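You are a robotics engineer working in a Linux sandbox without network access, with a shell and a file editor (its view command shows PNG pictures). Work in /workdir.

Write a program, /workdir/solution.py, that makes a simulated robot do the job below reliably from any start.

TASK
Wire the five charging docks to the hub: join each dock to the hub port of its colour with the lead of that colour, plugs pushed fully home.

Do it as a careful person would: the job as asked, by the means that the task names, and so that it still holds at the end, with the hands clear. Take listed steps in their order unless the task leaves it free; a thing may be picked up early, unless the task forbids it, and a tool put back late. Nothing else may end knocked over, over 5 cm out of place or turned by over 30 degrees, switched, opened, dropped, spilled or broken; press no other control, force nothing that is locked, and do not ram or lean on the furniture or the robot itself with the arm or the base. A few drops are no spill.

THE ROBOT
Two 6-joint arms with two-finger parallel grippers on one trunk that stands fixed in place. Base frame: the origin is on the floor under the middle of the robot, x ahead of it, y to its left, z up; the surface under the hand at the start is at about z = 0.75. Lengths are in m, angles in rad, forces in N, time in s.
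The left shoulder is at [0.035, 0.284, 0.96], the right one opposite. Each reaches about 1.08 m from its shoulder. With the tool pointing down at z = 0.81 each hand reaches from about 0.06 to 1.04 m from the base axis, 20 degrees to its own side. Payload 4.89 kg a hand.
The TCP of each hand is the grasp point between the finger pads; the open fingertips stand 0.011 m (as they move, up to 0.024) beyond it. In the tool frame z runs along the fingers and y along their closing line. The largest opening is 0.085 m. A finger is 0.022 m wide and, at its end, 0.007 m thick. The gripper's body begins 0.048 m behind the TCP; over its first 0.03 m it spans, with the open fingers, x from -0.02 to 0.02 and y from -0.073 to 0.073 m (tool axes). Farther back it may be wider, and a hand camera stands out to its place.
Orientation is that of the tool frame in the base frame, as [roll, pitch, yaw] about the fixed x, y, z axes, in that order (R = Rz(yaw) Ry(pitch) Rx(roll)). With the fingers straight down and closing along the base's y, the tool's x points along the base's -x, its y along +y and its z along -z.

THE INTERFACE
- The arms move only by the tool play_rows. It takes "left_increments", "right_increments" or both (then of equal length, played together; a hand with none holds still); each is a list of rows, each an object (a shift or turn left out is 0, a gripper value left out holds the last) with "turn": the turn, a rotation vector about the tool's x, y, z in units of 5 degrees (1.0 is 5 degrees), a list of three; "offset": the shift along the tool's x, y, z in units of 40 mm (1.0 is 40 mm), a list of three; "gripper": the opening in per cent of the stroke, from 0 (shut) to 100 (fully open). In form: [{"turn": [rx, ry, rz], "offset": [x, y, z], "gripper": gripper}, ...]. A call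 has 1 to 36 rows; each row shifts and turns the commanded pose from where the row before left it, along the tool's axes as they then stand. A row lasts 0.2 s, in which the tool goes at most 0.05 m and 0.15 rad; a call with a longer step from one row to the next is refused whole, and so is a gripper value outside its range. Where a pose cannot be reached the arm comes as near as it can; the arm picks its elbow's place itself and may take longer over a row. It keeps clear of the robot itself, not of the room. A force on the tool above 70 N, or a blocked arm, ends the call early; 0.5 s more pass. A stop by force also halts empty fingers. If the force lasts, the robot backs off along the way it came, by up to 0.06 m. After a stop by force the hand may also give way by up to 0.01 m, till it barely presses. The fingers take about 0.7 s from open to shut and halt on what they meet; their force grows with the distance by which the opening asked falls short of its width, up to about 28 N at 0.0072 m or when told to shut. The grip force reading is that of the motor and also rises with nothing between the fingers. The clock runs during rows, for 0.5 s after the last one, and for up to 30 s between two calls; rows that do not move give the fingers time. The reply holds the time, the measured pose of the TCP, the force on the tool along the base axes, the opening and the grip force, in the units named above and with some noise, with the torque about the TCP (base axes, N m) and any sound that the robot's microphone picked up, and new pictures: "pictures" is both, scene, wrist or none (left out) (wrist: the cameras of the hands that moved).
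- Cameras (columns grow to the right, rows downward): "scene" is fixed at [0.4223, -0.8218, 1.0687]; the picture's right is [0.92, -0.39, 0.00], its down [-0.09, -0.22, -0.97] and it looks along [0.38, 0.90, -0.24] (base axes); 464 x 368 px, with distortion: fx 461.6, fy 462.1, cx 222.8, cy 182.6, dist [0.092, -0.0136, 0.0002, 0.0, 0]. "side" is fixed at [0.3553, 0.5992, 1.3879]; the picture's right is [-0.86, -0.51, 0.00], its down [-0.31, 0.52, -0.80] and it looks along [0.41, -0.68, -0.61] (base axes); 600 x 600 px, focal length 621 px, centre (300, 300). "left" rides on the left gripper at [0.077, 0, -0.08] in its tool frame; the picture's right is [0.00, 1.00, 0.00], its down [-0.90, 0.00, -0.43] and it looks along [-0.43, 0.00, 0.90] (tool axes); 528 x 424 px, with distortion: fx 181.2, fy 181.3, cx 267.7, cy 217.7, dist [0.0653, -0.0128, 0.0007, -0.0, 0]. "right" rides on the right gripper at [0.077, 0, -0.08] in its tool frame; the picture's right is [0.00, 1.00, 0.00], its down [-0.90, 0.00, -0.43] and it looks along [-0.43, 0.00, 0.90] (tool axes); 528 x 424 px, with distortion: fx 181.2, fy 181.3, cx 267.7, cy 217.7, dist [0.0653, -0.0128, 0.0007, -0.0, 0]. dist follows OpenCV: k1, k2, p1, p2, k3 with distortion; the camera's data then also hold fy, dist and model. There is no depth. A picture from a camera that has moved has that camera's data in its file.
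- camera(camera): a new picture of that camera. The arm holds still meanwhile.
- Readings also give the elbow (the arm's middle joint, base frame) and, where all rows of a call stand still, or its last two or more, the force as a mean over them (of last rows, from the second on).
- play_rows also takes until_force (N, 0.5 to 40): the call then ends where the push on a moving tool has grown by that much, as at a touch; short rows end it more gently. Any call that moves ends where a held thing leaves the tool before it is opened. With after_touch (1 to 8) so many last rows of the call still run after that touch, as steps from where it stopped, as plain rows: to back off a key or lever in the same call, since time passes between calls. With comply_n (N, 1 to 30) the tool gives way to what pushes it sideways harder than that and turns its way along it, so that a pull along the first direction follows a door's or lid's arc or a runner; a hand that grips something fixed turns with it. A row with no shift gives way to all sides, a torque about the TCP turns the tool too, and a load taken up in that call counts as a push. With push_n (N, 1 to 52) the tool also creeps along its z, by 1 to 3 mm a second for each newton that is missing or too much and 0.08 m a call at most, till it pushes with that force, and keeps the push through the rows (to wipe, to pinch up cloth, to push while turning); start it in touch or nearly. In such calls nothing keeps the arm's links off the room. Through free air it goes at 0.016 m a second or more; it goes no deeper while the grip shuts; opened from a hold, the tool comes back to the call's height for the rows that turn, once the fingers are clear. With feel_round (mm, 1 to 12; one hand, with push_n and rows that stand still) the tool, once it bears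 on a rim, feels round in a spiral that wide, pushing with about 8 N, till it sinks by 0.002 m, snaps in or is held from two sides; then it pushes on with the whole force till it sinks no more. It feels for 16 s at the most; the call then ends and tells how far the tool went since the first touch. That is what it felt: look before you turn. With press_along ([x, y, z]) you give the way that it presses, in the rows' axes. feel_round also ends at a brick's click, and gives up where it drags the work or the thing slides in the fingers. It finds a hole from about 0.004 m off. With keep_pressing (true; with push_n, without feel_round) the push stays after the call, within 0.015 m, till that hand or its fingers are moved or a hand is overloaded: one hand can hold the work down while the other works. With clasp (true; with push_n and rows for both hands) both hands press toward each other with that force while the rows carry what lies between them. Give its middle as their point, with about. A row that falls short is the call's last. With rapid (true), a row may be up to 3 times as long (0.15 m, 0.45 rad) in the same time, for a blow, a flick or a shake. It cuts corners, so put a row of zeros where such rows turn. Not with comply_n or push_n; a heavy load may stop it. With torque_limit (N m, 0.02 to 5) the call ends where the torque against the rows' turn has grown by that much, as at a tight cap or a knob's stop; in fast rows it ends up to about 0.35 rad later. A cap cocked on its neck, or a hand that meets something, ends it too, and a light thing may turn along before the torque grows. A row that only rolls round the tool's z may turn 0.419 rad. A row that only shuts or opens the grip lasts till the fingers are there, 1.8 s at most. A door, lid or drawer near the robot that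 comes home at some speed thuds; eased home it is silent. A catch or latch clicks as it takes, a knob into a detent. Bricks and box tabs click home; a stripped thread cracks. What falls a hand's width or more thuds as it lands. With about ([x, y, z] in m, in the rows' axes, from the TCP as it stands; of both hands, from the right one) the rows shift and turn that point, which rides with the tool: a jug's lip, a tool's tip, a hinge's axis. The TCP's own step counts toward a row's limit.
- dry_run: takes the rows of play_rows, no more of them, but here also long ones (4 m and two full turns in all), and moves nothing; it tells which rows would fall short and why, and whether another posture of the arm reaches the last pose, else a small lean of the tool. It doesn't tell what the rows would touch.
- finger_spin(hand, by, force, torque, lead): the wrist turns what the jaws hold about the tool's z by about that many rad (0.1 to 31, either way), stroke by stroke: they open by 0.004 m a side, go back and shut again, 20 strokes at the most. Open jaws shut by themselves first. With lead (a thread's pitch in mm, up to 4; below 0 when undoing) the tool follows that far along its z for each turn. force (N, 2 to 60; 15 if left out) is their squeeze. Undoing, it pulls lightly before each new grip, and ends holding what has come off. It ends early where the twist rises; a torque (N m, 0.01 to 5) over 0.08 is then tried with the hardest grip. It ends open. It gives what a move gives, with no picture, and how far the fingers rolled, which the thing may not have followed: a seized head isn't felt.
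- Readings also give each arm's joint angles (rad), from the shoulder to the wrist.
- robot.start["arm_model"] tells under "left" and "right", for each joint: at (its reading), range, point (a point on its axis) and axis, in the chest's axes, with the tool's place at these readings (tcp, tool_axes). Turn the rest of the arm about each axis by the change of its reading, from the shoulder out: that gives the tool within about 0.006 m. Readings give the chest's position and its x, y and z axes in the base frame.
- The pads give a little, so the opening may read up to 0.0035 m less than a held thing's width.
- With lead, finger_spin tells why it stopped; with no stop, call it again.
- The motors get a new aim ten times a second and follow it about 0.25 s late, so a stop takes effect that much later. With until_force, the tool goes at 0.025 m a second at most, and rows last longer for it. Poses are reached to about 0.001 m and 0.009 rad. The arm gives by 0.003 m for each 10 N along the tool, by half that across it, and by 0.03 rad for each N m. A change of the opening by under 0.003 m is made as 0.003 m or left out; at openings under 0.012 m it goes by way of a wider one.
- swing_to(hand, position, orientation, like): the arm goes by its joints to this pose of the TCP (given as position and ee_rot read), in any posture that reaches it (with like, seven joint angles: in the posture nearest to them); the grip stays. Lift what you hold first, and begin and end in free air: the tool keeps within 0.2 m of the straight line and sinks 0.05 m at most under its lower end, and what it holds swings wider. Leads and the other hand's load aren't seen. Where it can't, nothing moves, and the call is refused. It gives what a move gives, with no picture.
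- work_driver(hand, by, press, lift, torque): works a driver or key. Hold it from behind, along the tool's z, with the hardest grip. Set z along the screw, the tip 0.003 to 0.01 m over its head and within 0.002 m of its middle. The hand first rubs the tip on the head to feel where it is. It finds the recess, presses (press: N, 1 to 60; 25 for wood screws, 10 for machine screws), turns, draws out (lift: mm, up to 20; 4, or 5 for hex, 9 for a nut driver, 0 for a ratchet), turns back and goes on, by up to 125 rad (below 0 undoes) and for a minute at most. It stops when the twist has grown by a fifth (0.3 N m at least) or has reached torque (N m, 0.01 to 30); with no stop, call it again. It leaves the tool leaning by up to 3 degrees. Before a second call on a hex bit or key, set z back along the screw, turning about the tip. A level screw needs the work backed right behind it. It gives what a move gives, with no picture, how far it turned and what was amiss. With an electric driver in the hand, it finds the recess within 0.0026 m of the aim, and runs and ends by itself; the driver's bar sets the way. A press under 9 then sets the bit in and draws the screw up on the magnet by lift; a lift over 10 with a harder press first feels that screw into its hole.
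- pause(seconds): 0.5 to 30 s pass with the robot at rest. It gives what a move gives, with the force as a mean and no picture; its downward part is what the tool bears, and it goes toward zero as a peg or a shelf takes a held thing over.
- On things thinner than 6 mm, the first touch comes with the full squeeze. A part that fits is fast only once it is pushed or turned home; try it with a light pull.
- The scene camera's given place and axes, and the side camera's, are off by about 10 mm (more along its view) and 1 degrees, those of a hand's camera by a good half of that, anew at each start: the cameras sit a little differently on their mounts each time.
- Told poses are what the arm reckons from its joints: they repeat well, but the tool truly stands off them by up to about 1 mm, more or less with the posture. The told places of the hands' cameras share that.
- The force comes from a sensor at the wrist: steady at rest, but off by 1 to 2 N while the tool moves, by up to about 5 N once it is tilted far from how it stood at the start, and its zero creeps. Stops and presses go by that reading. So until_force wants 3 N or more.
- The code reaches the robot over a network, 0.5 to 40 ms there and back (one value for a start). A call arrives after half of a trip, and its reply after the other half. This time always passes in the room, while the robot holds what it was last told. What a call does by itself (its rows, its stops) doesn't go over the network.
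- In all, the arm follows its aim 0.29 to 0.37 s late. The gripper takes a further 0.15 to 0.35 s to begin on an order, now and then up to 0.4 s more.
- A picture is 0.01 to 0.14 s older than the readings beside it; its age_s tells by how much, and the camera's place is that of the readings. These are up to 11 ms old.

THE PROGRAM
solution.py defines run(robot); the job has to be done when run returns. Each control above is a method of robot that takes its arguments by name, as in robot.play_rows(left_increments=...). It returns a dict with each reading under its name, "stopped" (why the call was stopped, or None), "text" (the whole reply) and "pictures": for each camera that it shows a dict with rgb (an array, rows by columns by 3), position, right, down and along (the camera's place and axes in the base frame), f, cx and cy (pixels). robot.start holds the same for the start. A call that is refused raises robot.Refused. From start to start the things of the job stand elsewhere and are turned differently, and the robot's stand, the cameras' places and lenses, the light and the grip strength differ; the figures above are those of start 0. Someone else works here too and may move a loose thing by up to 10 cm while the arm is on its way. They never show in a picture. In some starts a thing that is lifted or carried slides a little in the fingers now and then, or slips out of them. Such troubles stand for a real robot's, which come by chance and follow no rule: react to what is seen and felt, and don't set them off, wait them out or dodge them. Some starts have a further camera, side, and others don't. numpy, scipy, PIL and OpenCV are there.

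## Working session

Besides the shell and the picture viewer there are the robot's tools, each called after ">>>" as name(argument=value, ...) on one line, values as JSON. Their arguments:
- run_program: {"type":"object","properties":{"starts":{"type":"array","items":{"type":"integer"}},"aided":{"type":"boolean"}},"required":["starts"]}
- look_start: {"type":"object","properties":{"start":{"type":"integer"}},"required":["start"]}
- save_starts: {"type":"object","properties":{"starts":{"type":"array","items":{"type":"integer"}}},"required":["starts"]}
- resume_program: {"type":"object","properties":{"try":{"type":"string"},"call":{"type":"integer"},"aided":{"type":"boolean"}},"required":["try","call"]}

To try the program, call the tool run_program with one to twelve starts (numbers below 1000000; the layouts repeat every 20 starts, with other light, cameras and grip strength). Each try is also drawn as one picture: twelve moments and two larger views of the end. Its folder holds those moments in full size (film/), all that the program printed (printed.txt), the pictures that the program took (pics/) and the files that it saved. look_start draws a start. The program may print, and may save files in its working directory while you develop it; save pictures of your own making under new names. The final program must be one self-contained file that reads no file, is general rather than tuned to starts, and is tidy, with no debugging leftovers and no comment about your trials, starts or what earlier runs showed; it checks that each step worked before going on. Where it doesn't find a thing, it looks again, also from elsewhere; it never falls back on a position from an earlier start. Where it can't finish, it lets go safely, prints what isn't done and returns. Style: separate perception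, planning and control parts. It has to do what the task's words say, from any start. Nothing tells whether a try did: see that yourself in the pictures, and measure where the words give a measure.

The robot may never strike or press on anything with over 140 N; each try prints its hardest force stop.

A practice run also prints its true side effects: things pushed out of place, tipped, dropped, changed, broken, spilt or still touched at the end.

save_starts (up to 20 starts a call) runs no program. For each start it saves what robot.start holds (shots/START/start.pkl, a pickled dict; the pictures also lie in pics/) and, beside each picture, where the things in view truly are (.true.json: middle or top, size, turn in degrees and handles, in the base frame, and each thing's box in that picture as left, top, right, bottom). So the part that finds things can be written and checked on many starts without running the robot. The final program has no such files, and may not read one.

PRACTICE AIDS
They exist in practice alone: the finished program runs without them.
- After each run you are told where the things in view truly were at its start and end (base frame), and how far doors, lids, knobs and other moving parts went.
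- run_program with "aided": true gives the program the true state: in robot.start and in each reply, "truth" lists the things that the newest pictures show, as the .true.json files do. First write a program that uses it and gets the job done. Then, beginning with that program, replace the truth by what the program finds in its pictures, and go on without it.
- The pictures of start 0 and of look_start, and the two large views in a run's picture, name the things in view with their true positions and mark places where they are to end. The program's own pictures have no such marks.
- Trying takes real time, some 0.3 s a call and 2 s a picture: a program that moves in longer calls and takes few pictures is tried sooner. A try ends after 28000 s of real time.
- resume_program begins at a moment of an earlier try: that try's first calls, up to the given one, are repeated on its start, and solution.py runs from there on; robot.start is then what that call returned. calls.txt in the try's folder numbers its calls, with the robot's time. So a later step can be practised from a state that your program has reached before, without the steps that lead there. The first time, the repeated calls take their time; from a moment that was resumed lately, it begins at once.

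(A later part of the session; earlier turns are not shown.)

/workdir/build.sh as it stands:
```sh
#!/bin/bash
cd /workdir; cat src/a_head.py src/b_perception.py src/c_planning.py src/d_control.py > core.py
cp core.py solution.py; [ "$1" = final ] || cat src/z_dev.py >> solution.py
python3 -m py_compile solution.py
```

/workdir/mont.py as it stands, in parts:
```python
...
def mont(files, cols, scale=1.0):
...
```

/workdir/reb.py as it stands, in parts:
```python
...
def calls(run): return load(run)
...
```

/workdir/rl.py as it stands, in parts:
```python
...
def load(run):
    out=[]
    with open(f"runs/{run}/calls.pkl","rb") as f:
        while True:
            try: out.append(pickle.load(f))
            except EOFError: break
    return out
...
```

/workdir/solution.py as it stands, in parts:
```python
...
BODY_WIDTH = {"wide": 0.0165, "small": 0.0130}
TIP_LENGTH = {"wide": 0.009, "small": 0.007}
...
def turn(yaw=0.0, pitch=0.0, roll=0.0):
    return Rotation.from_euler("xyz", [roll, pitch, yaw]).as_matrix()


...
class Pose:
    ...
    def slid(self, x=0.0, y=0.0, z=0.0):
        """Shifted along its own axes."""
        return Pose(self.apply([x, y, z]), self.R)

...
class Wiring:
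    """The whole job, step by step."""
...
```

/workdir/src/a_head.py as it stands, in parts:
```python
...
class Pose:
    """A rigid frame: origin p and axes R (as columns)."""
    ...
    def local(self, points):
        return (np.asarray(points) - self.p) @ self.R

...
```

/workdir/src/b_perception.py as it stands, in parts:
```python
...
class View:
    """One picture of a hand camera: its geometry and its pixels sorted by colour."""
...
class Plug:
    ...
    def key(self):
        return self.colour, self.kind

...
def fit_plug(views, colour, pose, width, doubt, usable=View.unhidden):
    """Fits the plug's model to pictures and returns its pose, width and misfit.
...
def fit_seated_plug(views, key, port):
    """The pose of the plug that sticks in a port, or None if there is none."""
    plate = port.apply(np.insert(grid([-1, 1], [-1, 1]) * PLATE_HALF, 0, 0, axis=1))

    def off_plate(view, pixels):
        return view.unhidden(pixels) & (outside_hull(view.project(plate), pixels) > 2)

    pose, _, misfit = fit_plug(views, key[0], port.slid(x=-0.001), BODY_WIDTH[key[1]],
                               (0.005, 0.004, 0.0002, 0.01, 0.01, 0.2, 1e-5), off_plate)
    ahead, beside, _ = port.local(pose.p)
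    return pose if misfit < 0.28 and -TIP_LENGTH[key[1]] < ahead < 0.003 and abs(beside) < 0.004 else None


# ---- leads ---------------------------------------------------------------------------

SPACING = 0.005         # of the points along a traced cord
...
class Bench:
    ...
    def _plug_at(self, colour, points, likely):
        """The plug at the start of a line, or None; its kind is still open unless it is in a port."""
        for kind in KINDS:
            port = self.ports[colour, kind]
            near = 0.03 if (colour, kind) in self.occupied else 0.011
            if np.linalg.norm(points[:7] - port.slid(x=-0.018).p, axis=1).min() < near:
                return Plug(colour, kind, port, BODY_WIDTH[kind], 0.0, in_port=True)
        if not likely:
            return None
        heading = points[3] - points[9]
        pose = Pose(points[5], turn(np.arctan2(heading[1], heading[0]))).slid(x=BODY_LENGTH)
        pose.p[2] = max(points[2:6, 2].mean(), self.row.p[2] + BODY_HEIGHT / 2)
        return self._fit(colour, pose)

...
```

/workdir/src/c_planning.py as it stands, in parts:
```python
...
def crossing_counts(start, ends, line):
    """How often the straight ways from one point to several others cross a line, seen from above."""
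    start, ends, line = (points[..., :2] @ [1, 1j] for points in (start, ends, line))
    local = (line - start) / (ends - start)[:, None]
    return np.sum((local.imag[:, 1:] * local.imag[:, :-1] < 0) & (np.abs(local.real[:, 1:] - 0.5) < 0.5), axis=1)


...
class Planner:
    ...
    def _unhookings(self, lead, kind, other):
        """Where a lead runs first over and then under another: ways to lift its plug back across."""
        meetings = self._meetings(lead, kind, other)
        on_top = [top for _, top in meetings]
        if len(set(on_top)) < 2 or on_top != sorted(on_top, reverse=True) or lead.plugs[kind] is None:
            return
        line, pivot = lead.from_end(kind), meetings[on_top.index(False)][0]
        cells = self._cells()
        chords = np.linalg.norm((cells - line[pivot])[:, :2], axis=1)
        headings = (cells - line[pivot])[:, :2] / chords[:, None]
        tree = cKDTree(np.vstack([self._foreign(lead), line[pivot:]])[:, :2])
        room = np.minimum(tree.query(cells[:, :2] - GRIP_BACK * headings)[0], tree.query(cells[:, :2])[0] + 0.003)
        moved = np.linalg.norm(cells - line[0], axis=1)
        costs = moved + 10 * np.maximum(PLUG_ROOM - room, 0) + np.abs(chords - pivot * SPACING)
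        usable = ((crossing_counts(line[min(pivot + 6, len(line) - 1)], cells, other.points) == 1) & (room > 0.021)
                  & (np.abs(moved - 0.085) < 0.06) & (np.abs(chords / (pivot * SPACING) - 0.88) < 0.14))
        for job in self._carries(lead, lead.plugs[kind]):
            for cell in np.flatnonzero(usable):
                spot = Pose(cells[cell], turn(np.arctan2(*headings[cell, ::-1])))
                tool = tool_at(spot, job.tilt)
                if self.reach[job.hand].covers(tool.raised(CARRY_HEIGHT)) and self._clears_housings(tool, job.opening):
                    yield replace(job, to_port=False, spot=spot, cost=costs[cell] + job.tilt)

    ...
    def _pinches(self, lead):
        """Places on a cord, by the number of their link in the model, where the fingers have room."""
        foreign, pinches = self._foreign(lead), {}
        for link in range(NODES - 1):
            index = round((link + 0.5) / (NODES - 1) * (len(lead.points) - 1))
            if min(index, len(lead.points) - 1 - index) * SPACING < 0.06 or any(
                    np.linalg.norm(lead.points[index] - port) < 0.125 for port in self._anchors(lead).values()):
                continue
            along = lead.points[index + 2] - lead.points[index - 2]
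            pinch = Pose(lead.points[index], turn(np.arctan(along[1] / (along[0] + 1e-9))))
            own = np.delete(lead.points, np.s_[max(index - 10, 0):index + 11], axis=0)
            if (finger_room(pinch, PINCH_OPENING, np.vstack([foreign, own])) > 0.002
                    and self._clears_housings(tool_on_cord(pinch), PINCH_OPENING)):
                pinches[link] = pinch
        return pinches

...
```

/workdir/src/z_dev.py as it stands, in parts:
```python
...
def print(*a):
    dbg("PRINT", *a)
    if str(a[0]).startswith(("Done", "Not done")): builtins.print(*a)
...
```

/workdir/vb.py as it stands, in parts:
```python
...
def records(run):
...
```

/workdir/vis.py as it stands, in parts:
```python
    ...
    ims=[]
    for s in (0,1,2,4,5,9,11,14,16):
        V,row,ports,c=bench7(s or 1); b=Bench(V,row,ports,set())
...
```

View /workdir/v/a.png

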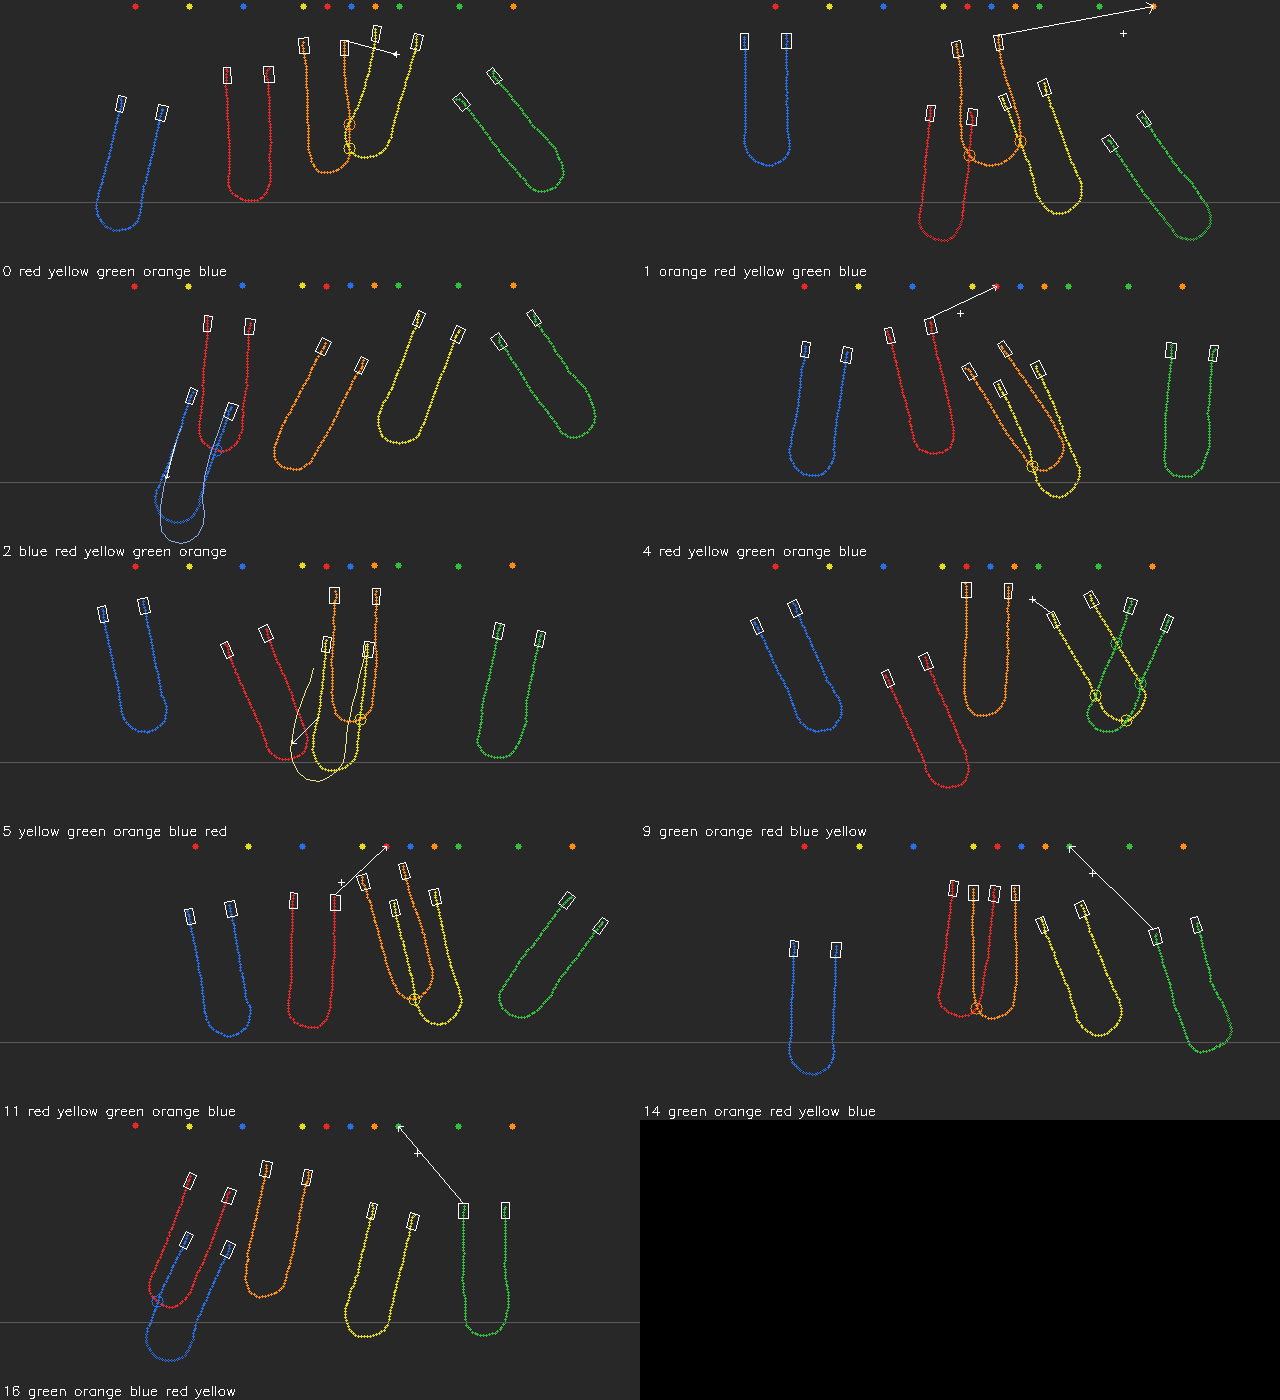

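```bash
cd /workdir && python3 - <<'EOF'
p="src/c_planning.py"; s=open(p).read()
def rep(a,b):
    global s
    assert s.count(a)==1,(s.count(a),a); s=s.replace(a,b)
rep('''        usable = ((crossing_counts(line[min(pivot + 6, len(line) - 1)], cells, other.points) == 1) & (room > 0.021)
''','''        usable = ((crossing_counts(line[meetings[0][0] // 2], cells, other.points) == sum(on_top))
                  & (crossing_counts(line[min(pivot + 6, len(line) - 1)], cells, other.points) == 1) & (room > 0.021)
''')
rep("* SPACING < 0.06 or any(","* SPACING < 0.048 or any(")
open(p,"w").write(s)
EOF
./build.sh; sed -i 's/for s in (0,1,2,4,5,9,11,14,16):/for s in (0,2,5,9):/' vis.py; python3 vis.py
cat > t15.py <<'EOF'
"""seated plug fits on recorded inspections"""
from reb import *
import re
for run in sys.argv[1:]:
    R=records(run); r=R[0]; c=calls(run); row=Pose(*r["row"]); out=[]
    for l in open(f"runs/{run}/log.txt"):
        m=re.match(r"\[(\d+) \d+\]   seat \('(\w+)', '(\w+)'\) (\S+) .*(T\(.*\))",l)
        if m:
            n=int(m[1]); key=m[2],m[3]; h=list(c[n][2]["pictures"])[0]; port=Pose(r["ports"][h][key],row.R)
            p=fit_seated_plug([View(pic(c[n],h),r["mount"][h],True)],key,port)
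            new="None" if p is None else "%.1f/%.1f/y%.0f"%(*(-1e3*port.local(p.p)[:2]),np.degrees(p.yaw))
            out.append(f"{key[1][0]}{key[0][0]} {m[4]}>{new}"+(" "+m[5] if p is None or abs(p.yaw)>0.05 or -port.local(p.p)[0]>0.0008 else ""))
    print(run," | ".join(out))
EOF
python3 t15.py 009_start0 009_start1 009_start2 009_start9
```

```text
0.0950322151184082
0.9751472473144531
0.467181921005249
0.0811314582824707
009_start0 sr -0.3>-0.5/0.0/y0 | wr -0.9>-0.9/0.0/y-1 | sy -0.8>-0.8/-0.3/y1 | wy -0.7>-0.7/-0.3/y-0 | wg -0.4>-0.3/0.1/y-1 | sg -0.6>-0.6/-0.3/y-0 | so -1.3>-1.3/-0.3/y-0 | wb -0.7>-0.7/0.6/y-2 | sb 1.7>1.7/-0.4/y0 T(899 95 786 | y0 t96 h13) | sb 1.9>1.9/-0.1/y-0 T(899 95 786 | y0 t96 h13) | sb 0.6>0.6/0.2/y-0 | so 0.8>None T(871 -346 788 | y162 t91 h9)
009_start1 so -1.2>-1.2/-0.3/y0 | wo -0.7>-0.7/-0.3/y0 | sr -1.0>-1.0/-0.2/y1 | wr -0.7>-0.7/-0.3/y-0 | sy -1.0>-1.0/0.0/y0 | wy -0.2>-0.2/-0.8/y1 | wg -0.8>-0.8/0.3/y0 | sg -0.9>-0.9/0.4/y-0 | wb -0.4>-0.4/0.5/y-1 | sb -1.2>-1.2/-0.7/y1 | so -0.9>-0.9/0.1/y-0 | sg -1.0>-1.1/-0.2/y0 | wg -0.1>0.0/-0.5/y1 | wo -0.3>-0.3/0.0/y-0 | wb -0.5>-0.4/0.2/y-1 | wr -0.5>-0.5/0.2/y-2 | wy -0.3>-0.3/-0.3/y-0 | sb -0.4>-0.4/-0.4/y1 | sy -0.4>-0.5/-0.3/y1 | sr 1.1>1.0/-0.2/y2 T(899 275 787 | y0 t94 h12) | sr 0.4>0.4/0.2/y1 | so -0.5>-0.5/-0.1/y0 | sg -1.0>-1.0/-0.3/y0 | wg -0.2>-0.1/0.3/y-1 | wo 0.1>0.1/-0.8/y1 | wb 0.1>0.1/-0.2/y-1 | wr -0.8>-0.8/-0.3/y-1 | wy -0.0>-0.1/-0.4/y-1 | sb -1.1>-1.1/-0.0/y0 | sy -0.4>-0.4/0.2/y0 | sr 0.6>0.6/0.4/y0
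009_start2 wb 0.2>0.2/-0.0/y-1 | sb -1.3>-1.3/-0.3/y1 | sr -0.5>-0.5/-0.0/y0 | wr -0.1>-0.1/0.4/y-2 | sy -0.4>-0.4/-0.5/y1 | wy -0.2>-0.2/-0.5/y-0 | wg 0.2>0.2/-0.4/y0 | sg -0.5>-0.5/0.3/y-1 | so -1.1>-1.0/0.6/y-1 | wo -0.2>-0.2/-0.4/y1 | so -0.4>-0.4/0.2/y-1 | sg 0.0>-0.1/0.1/y-1 | wg 0.5>0.5/-0.6/y0 | wo 0.1>0.1/-0.8/y1 | wb 0.5>0.5/-0.5/y-0 | wr 0.1>0.1/0.2/y-1 | wy 0.1>0.1/-0.1/y-0 | sb -0.8>-0.8/-1.0/y2 | sy 0.2>0.2/-0.1/y0 | sr -0.5>-0.5/-0.1/y2
009_start9 sy -1.4>-1.3/-0.4/y1 | wy -0.5>-0.5/-0.2/y1 | sr -1.1>-1.1/0.4/y-0 | wr -0.3>-0.3/-0.1/y-2 | so -0.7>-0.7/-0.3/y-1 | wo -0.0>0.0/-0.1/y-1 | sg -1.9>-1.7/0.0/y-2 | wg -0.2>-0.3/0.1/y-1 | wb 0.5>0.6/0.0/y-3 T(900 -84 788 | y-2 t90 h9) | sb 0.4>0.3/0.2/y-0 | so -0.5>-0.4/0.6/y-2 | sg -0.7>-0.6/-0.2/y-2 | wg -0.3>-0.3/-0.2/y-1 | wo 0.2>0.3/0.2/y2 | wb 0.4>0.4/-0.0/y-3 | wr -0.1>-0.1/0.1/y-2 | wy 0.0>0.0/0.3/y0 | sb 0.2>-0.0/-0.2/y0 | sy -0.1>0.1/-0.6/y3 T(899 184 788 | y2 t91 h10) | sr -0.5>-0.5/-0.6/y2
```

View /workdir/v/a.png

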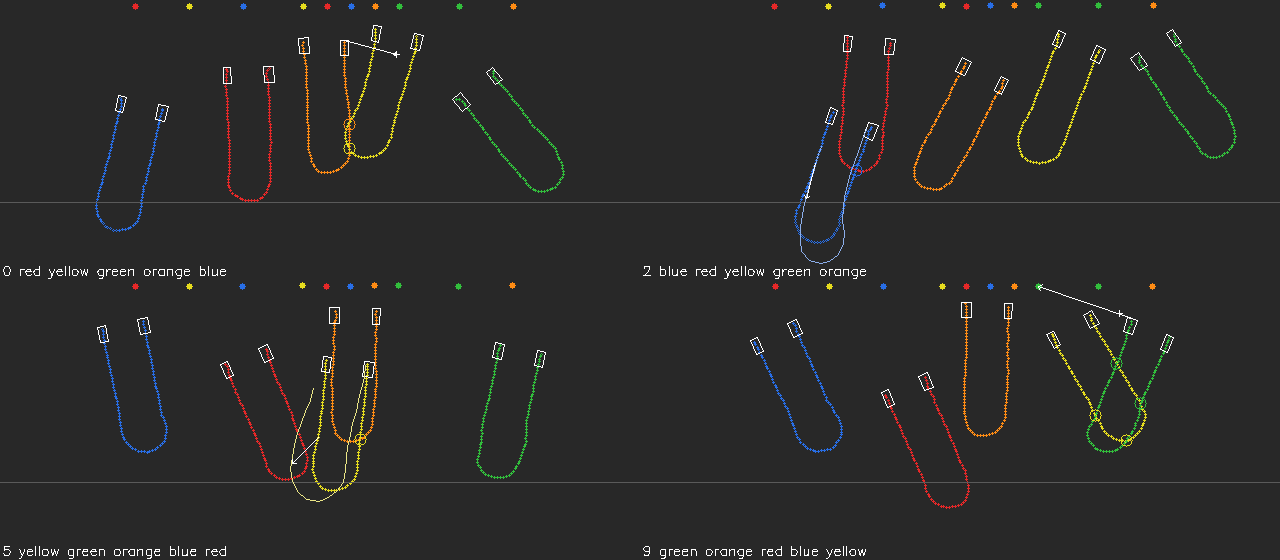

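```bash
cd /workdir && grep "seat" runs/009_start0/log.txt | tail -1; cat > t16.py <<'EOF'
from reb import *
import re,core
run="009_start0"; r=records(run)[0]; c=calls(run); row=Pose(*r["row"])
n=int([l for l in open(f"runs/{run}/log.txt") if "seat" in l][-1][1:].split()[0]); key=("orange","small"); h="right"; port=Pose(r["ports"][h][key],row.R)
f=core.fit_plug
def g(*a,**k):
    o=f(*a,**k); print(port.local(o[0].p)*1e3,np.degrees([o[0].yaw,o[0].pitch,o[0].roll]),o[2]); return o
core.fit_plug=g
core.fit_seated_plug([View(pic(c[n],h),r["mount"][h],True)],key,port)
cv2.imwrite("v/a.png",cv2.resize(pic(c[n],h)["rgb"][150:330,170:360,::-1],None,fx=4,fy=4,interpolation=cv2.INTER_CUBIC))
EOF
python3 t16.py
```

```text
[594 1325]   seat ('orange', 'small') 0.8 f0.28 T(871 -346 788 | y162 t91 h9)
[-2.86329389 13.09261784 -0.08235186] [14.9896781   0.32142136 -0.08237213] 0.4267768195170747
```

View /workdir/v/a.png

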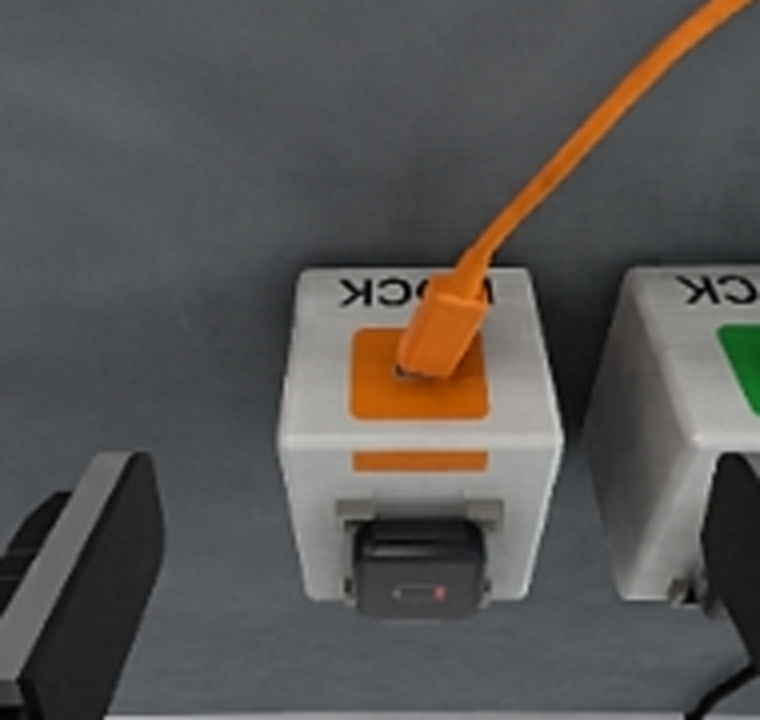

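```bash
cd /workdir && cat > t17.py <<'EOF'
from reb import *
import re
ims=[]
for run in sys.argv[1:]:
    c=calls(run)
    for l in open(f"runs/{run}/log.txt"):
        m=re.match(r"\[(\d+) \d+\]   seat \('(\w+)', 'small'\)",l)
        if m:
            n=int(m[1]); h=list(c[n][2]["pictures"])[0]
            im=cv2.resize(pic(c[n],h)["rgb"][200:325,225:315,::-1],None,fx=2,fy=2,interpolation=cv2.INTER_CUBIC); cv2.putText(im,f"{run[-7:]} {n}",(2,12),0,0.45,(255,255,255)); ims.append(im)
cv2.imwrite("v/a.png",mont(ims,10))
EOF
python3 t17.py 009_start1 009_start2
```

```text
(no output)
```

View /workdir/v/a.png

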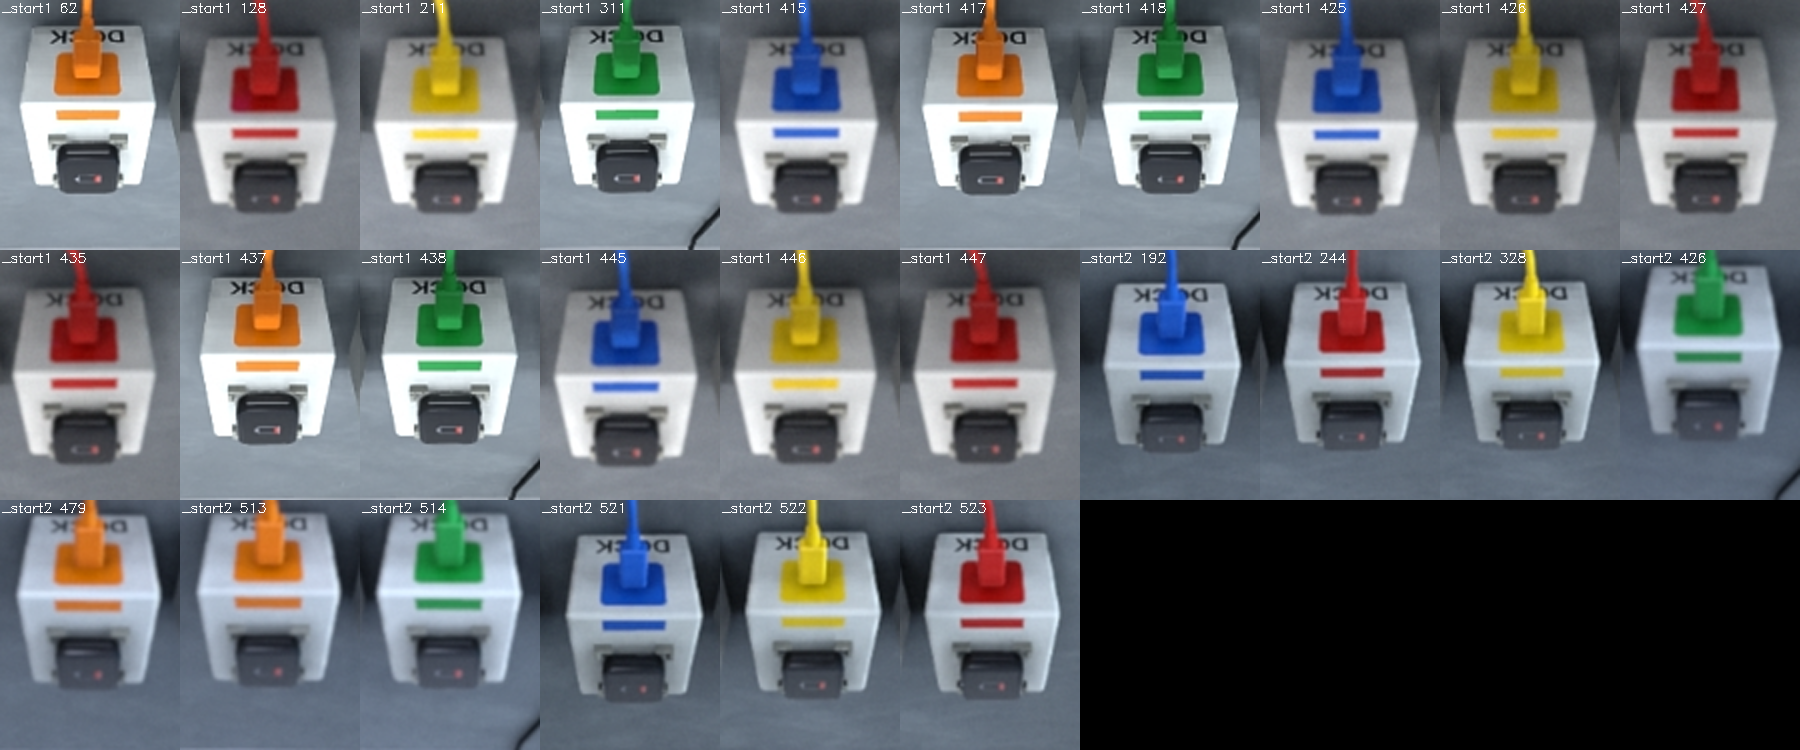

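```bash
cd /workdir && python3 - <<'EOF'
p="src/b_perception.py"; s=open(p).read()
a=s.index("    pose, _, misfit = fit_plug(views, key[0], port.slid(x=-0.001)"); b=s.index("# ---- leads")
s=s[:a]+'''    fits = []
    for yaw in (0.0, 0.25, -0.25):
        guess = (port @ Pose([0.003, 0, 0], turn(yaw))).slid(x=-0.004)
        fits.append(fit_plug(views, key[0], guess, BODY_WIDTH[key[1]],
                             (0.005, 0.001, 0.0002, 0.01, 0.01, 0.05, 1e-5), off_plate))
        if fits[0][2] < 0.18:
            break
    pose, _, misfit = min(fits, key=lambda fit: fit[2])
    ahead, beside, _ = port.local(pose.p)
    return pose if misfit < 0.28 and -TIP_LENGTH[key[1]] < ahead < 0.003 and abs(beside) < 0.004 else None


'''+s[b:]
open(p,"w").write(s)
EOF
cat > mkresume.py <<'EOF'
"""appends the state noted at the survey ending at call N of RUN; resume at the call printed"""
import sys,pickle,base64
from vb import records
run,n=sys.argv[1],int(sys.argv[2]); r=[r for r in records(run) if r["n"]==n][0]
st={k:r.get(k) for k in ("mount","row","table","ports","seated","last","snapped","outcomes")}
extra=sys.argv[3] if len(sys.argv)>3 else ""
open("solution.py","a").write(f'''
import base64
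_st = pickle.loads(base64.b64decode({base64.b64encode(pickle.dumps(st))!r}))
def _restore(s):
    s.arms.mount = _st["mount"]; s.row = Pose(*_st["row"]); s.table = _st["table"]
    s.ports = {{h: {{k: Pose(p, s.row.R) for k, p in v.items()}} for h, v in _st["ports"].items()}}
    s.seated = set(_st["seated"]); s.snapped = set(_st["snapped"] or _st["seated"]); s.last_lifted = _st["last"]
    {extra}
Wiring.find_ports = _restore
_model = pickle.loads(base64.b64decode({base64.b64encode(pickle.dumps({k:v for k,v in pickle.load(open(f"runs/{run}/calls.pkl","rb"))[2].items() if k in ("arm_model","chest position")}))!r}))
_Reach = Reach
Reach = lambda start, hand: _Reach(_model, hand)
''')
print("resume at call",n-r["nviews"]//2)
EOF
./build.sh; python3 t16.py; python3 t15.py 009_start0 009_start9; python3 mkresume.py 009_start0 637 's.seated.discard(("orange","small"))'; sed -n 615,622p runs/009_start0/calls.txt | cut -c1-150
```

```text
[-1.15106225e+00  3.86243844e+00  2.08132097e-03] [-8.5698114   0.08965151 -0.01474945] 0.27299773743659883
[ 9.50496414e+00  9.05912644e-01 -8.84325669e-03] [14.0676818   0.12913141 -0.05262277] 0.5736139972455618
[-2.28914506  1.13808519 -0.00455983] [-1.80128690e+01  3.30369207e-02 -7.38018567e-03] 0.07148418853324566
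009_start0 sr -0.3>-0.5/0.0/y0 | wr -0.9>-0.9/0.0/y-1 | sy -0.8>-0.8/-0.3/y1 | wy -0.7>-0.6/-0.3/y-0 | wg -0.4>-0.3/0.1/y-1 | sg -0.6>-0.6/-0.2/y-0 | so -1.3>-1.3/-0.3/y-0 | wb -0.7>-0.7/0.4/y-1 | sb 1.7>1.7/-0.3/y0 T(899 95 786 | y0 t96 h13) | sb 1.9>1.9/-0.1/y-0 T(899 95 786 | y0 t96 h13) | sb 0.6>0.6/0.1/y-0 | so 0.8>2.3/-1.1/y-18 T(871 -346 788 | y162 t91 h9)
009_start9 sy -1.4>-1.4/-0.3/y1 | wy -0.5>-0.5/-0.2/y1 | sr -1.1>-1.1/0.3/y-0 | wr -0.3>-0.3/-0.1/y-2 | so -0.7>-0.7/-0.3/y-1 | wo -0.0>0.0/-0.1/y-1 | sg -1.9>-1.7/-0.0/y-2 | wg -0.2>-0.3/0.0/y-1 | wb 0.5>0.6/0.0/y-3 | sb 0.4>0.3/0.1/y-0 | so -0.5>-0.4/0.4/y-2 | sg -0.7>-0.6/-0.2/y-2 | wg -0.3>-0.3/-0.1/y-1 | wo 0.2>0.3/0.2/y2 | wb 0.4>0.4/-0.1/y-3 | wr -0.1>-0.1/0.0/y-2 | wy 0.0>0.0/0.2/y0 | sb 0.2>-0.0/-0.1/y0 | sy -0.1>-0.0/-0.2/y2 | sr -0.5>-0.5/-0.5/y2
resume at call 619
615 1376.5 s play_rows
616 1379.4 s play_rows
617 1382.3 s play_rows
618 1384.3 s play_rows
619 1386.3 s play_rows
620 1395.1 s play_rows
621 1397.0 s play_rows
622 1399.0 s play_rows
```

>>> resume_program(try="009_start0", call=619, aided=true)

```text
start 0: the program ran to its end; ended at 1516 s after 70 calls; force stops 0; side effects: none; picture: runs/010_start0/film.png
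truly, at the start (base frame, m): blue charging lead middle [0.61, 0.292, 0.752]; wide blue plug middle [0.721, 0.231, 0.754], turned -103.0 degrees; small blue plug middle [0.736, 0.299, 0.754], turned -103.0 degrees; red charging lead middle [0.663, 0.085, 0.752]; wide red plug middle [0.786, 0.053, 0.754], turned -89.0 degrees; small red plug middle [0.783, 0.122, 0.754], turned -89.0 degrees; orange charging lead middle [0.71, -0.045, 0.753]; wide orange plug middle [0.833, -0.006, 0.754], turned -86.0 degrees; small orange plug middle [0.829, -0.074, 0.754], turned -90.0 degrees; yellow charging lead middle [0.729, -0.128, 0.753]; wide yellow plug middle [0.84, -0.194, 0.754], turned -105.0 degrees; small yellow plug middle [0.852, -0.126, 0.754], turned -100.0 degrees; green charging lead middle [0.667, -0.372, 0.752]; wide green plug middle [0.741, -0.268, 0.754], turned -51.0 degrees; small green plug middle [0.784, -0.324, 0.754], turned -51.0 degrees; docked smartwatch middle [0.948, -0.355, 0.814], turned -90.0 degrees
truly, at the end (base frame, m): blue charging lead middle [0.772, 0.004, 0.767]; wide blue plug middle [0.887, -0.085, 0.788], turned -90.0 degrees; small blue plug middle [0.885, 0.095, 0.787], turned -90.0 degrees; red charging lead middle [0.803, 0.121, 0.768]; wide red plug middle [0.887, -0.045, 0.788], turned -90.0 degrees; small red plug middle [0.886, 0.275, 0.788], turned -89.0 degrees; orange charging lead middle [0.792, -0.23, 0.773]; wide orange plug middle [0.887, -0.125, 0.787], turned 90.0 degrees; small orange plug middle [0.886, -0.355, 0.788], turned 90.0 degrees; yellow charging lead middle [0.782, 0.061, 0.77]; wide yellow plug middle [0.887, -0.005, 0.788], turned -90.0 degrees; small yellow plug middle [0.886, 0.184,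 0.788], turned -89.0 degrees; green charging lead middle [0.771, -0.192, 0.767]; wide green plug middle [0.887, -0.165, 0.788], turned -90.0 degrees; small green plug middle [0.886, -0.265, 0.788], turned -90.0 degrees; docked smartwatch middle [0.948, -0.355, 0.814], turned -90.0 degrees
Done: all ten plugs are home.
```

```bash
cd /workdir; cut -c1-260 runs/010_start0/log.txt | head -60
```

```text
[6 1398] SURVEY 12 o475 (656 -81 3 y116 p-1 r7 f0.15) (903 -349 41 y-10 p0 r0 finf) X y>r y>r b>r o>g o>g g>o b>y
[6 1398] CARRY wide orange (655.8 -81.4 753.3 | y116.2 p-0.7 r7.4) right tilt0 open26 -> port (854.4 -120.6 753.0 | y19.7 p-0.0 r0.0)
[8 1409]   locate (654.7 -81.4 752.9 | y117.1 p-0.0 r0.0) f0.09 T(667 -104 754 | y-63 t90 h8) w25.2
[11 1414] STOP stopped in row 9 (right hand): the force on the tool changed by as much as  [[0.8, 0.2, -0.2], [-0.6, 0.6, 1.9]]
[11 1414]   short 0.2
[11 1414]   locate (655.0 -80.9 752.9 | y116.6 p-0.0 r0.0) f0.07 T(667 -104 754 | y-63 t90 h8) w25.2
[12 1416]   grip 16.4
[14 1426]   slid False [-0.3 -0.9] (824.7 -125.5 813.1 | y0.0 p0.1 r0.1) T(799 -125 813 | y180 t93 h11)
[25 1440] HEARD snap
[27 1442]   push True 875.5:3 877.0:5 877.5:7 878.4:9 879.0:12 880.1:13 882.3:11 883.7:10* 884.0:14 884.2:18 lat [-0.9  3.8]
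[32 1449]   seat ('orange', 'wide') 0.6 -0.3 f0.06 T(874 -125 787 | y180 t92 h10)
[38 1462] SURVEY 12  X y>r y>r b>r o>g o>g o>g g>o b>y
[40 1470]   seat ('orange', 'small') 2.6 -18.1 f0.07 T(871 -346 788 | y162 t91 h9)
[40 1470] CARRY small orange (896.8 -354.6 786.8 | y-18.1 p0.0 r-0.0) right tilt0 open22 -> port (854.3 -355.6 753.0 | y-19.7 p0.0 r0.0)
[46 1480]   grip 13.1
[53 1486]   push True 881.1:6 881.2:9 882.7:10 883.0:11 884.2:17 884.2:19 lat [-0.7  6. ]
[58 1494]   seat ('orange', 'small') -0.2 -0.7 f0.08 T(872 -355 788 | y180 t90 h8)
[59 1495]   seat ('orange', 'small') 0.0 -0.5 f0.09 T(872 -355 788 | y180 t90 h8)
[60 1497]   seat ('green', 'small') -0.1 -0.1 f0.07 T(900 -265 788 | y0 t91 h9)
[61 1498]   seat ('green', 'wide') 0.1 -0.4 f0.06 T(900 -165 788 | y0 t91 h9)
[62 1500]   seat ('orange', 'wide') 0.2 -0.0 f0.07 T(874 -125 787 | y180 t92 h9)
[63 1501]   seat ('blue', 'wide') -0.8 -1.3 f0.09 T(900 -85 788 | y0 t90 h9)
[64 1502]   seat ('red', 'wide') -0.5 -0.8 f0.08 T(900 -45 788 | y0 t90 h8)
[65 1503]   seat ('yellow', 'wide') -0.2 -0.5 f0.07 T(900 -5 788 | y0 t91 h9)
[67 1510]   seat ('blue', 'small') 1.0 -0.3 f0.11 T(899 95 787 | y0 t94 h12)
[68 1512]   seat ('yellow', 'small') -0.0 1.9 f0.10 T(900 184 788 | y1 t90 h9)
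[69 1513]   seat ('red', 'small') -0.3 0.8 f0.10 T(900 275 788 | y1 t90 h8)
[70 1516] PRINT Done: all ten plugs are home.
[70 1516] real 134 cpu 10
```

View /workdir/runs/010_start0/film.png

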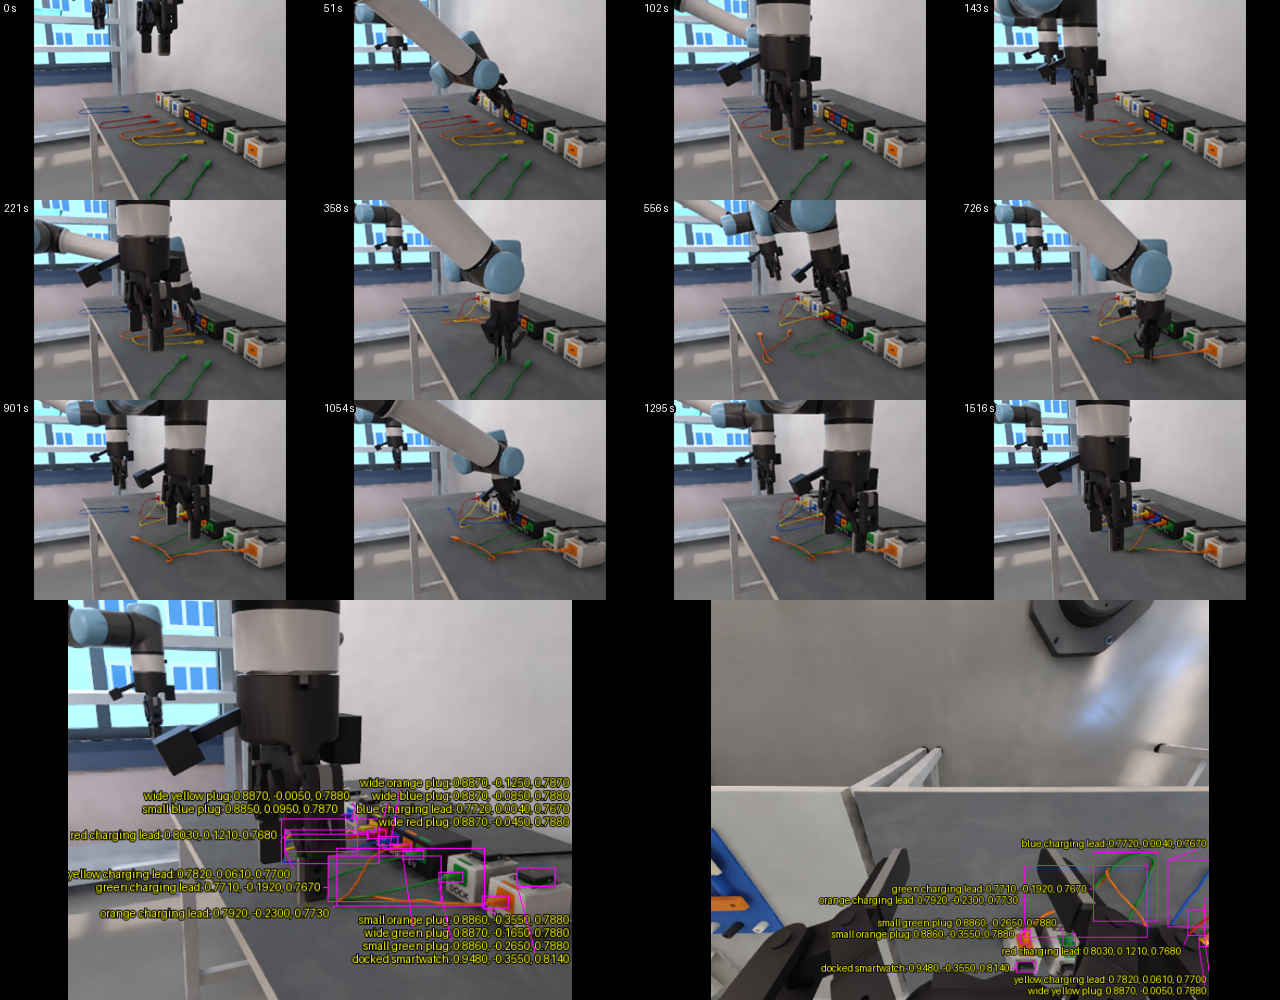

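```bash
cd /workdir && sed -i 's/near = 0.03 if (colour, kind) in self.occupied else 0.011/near = 0.03 if (colour, kind) in self.occupied else 0.017/' src/b_perception.py && ./build.sh && grep -c "_restore" solution.py
```

```text
0
```

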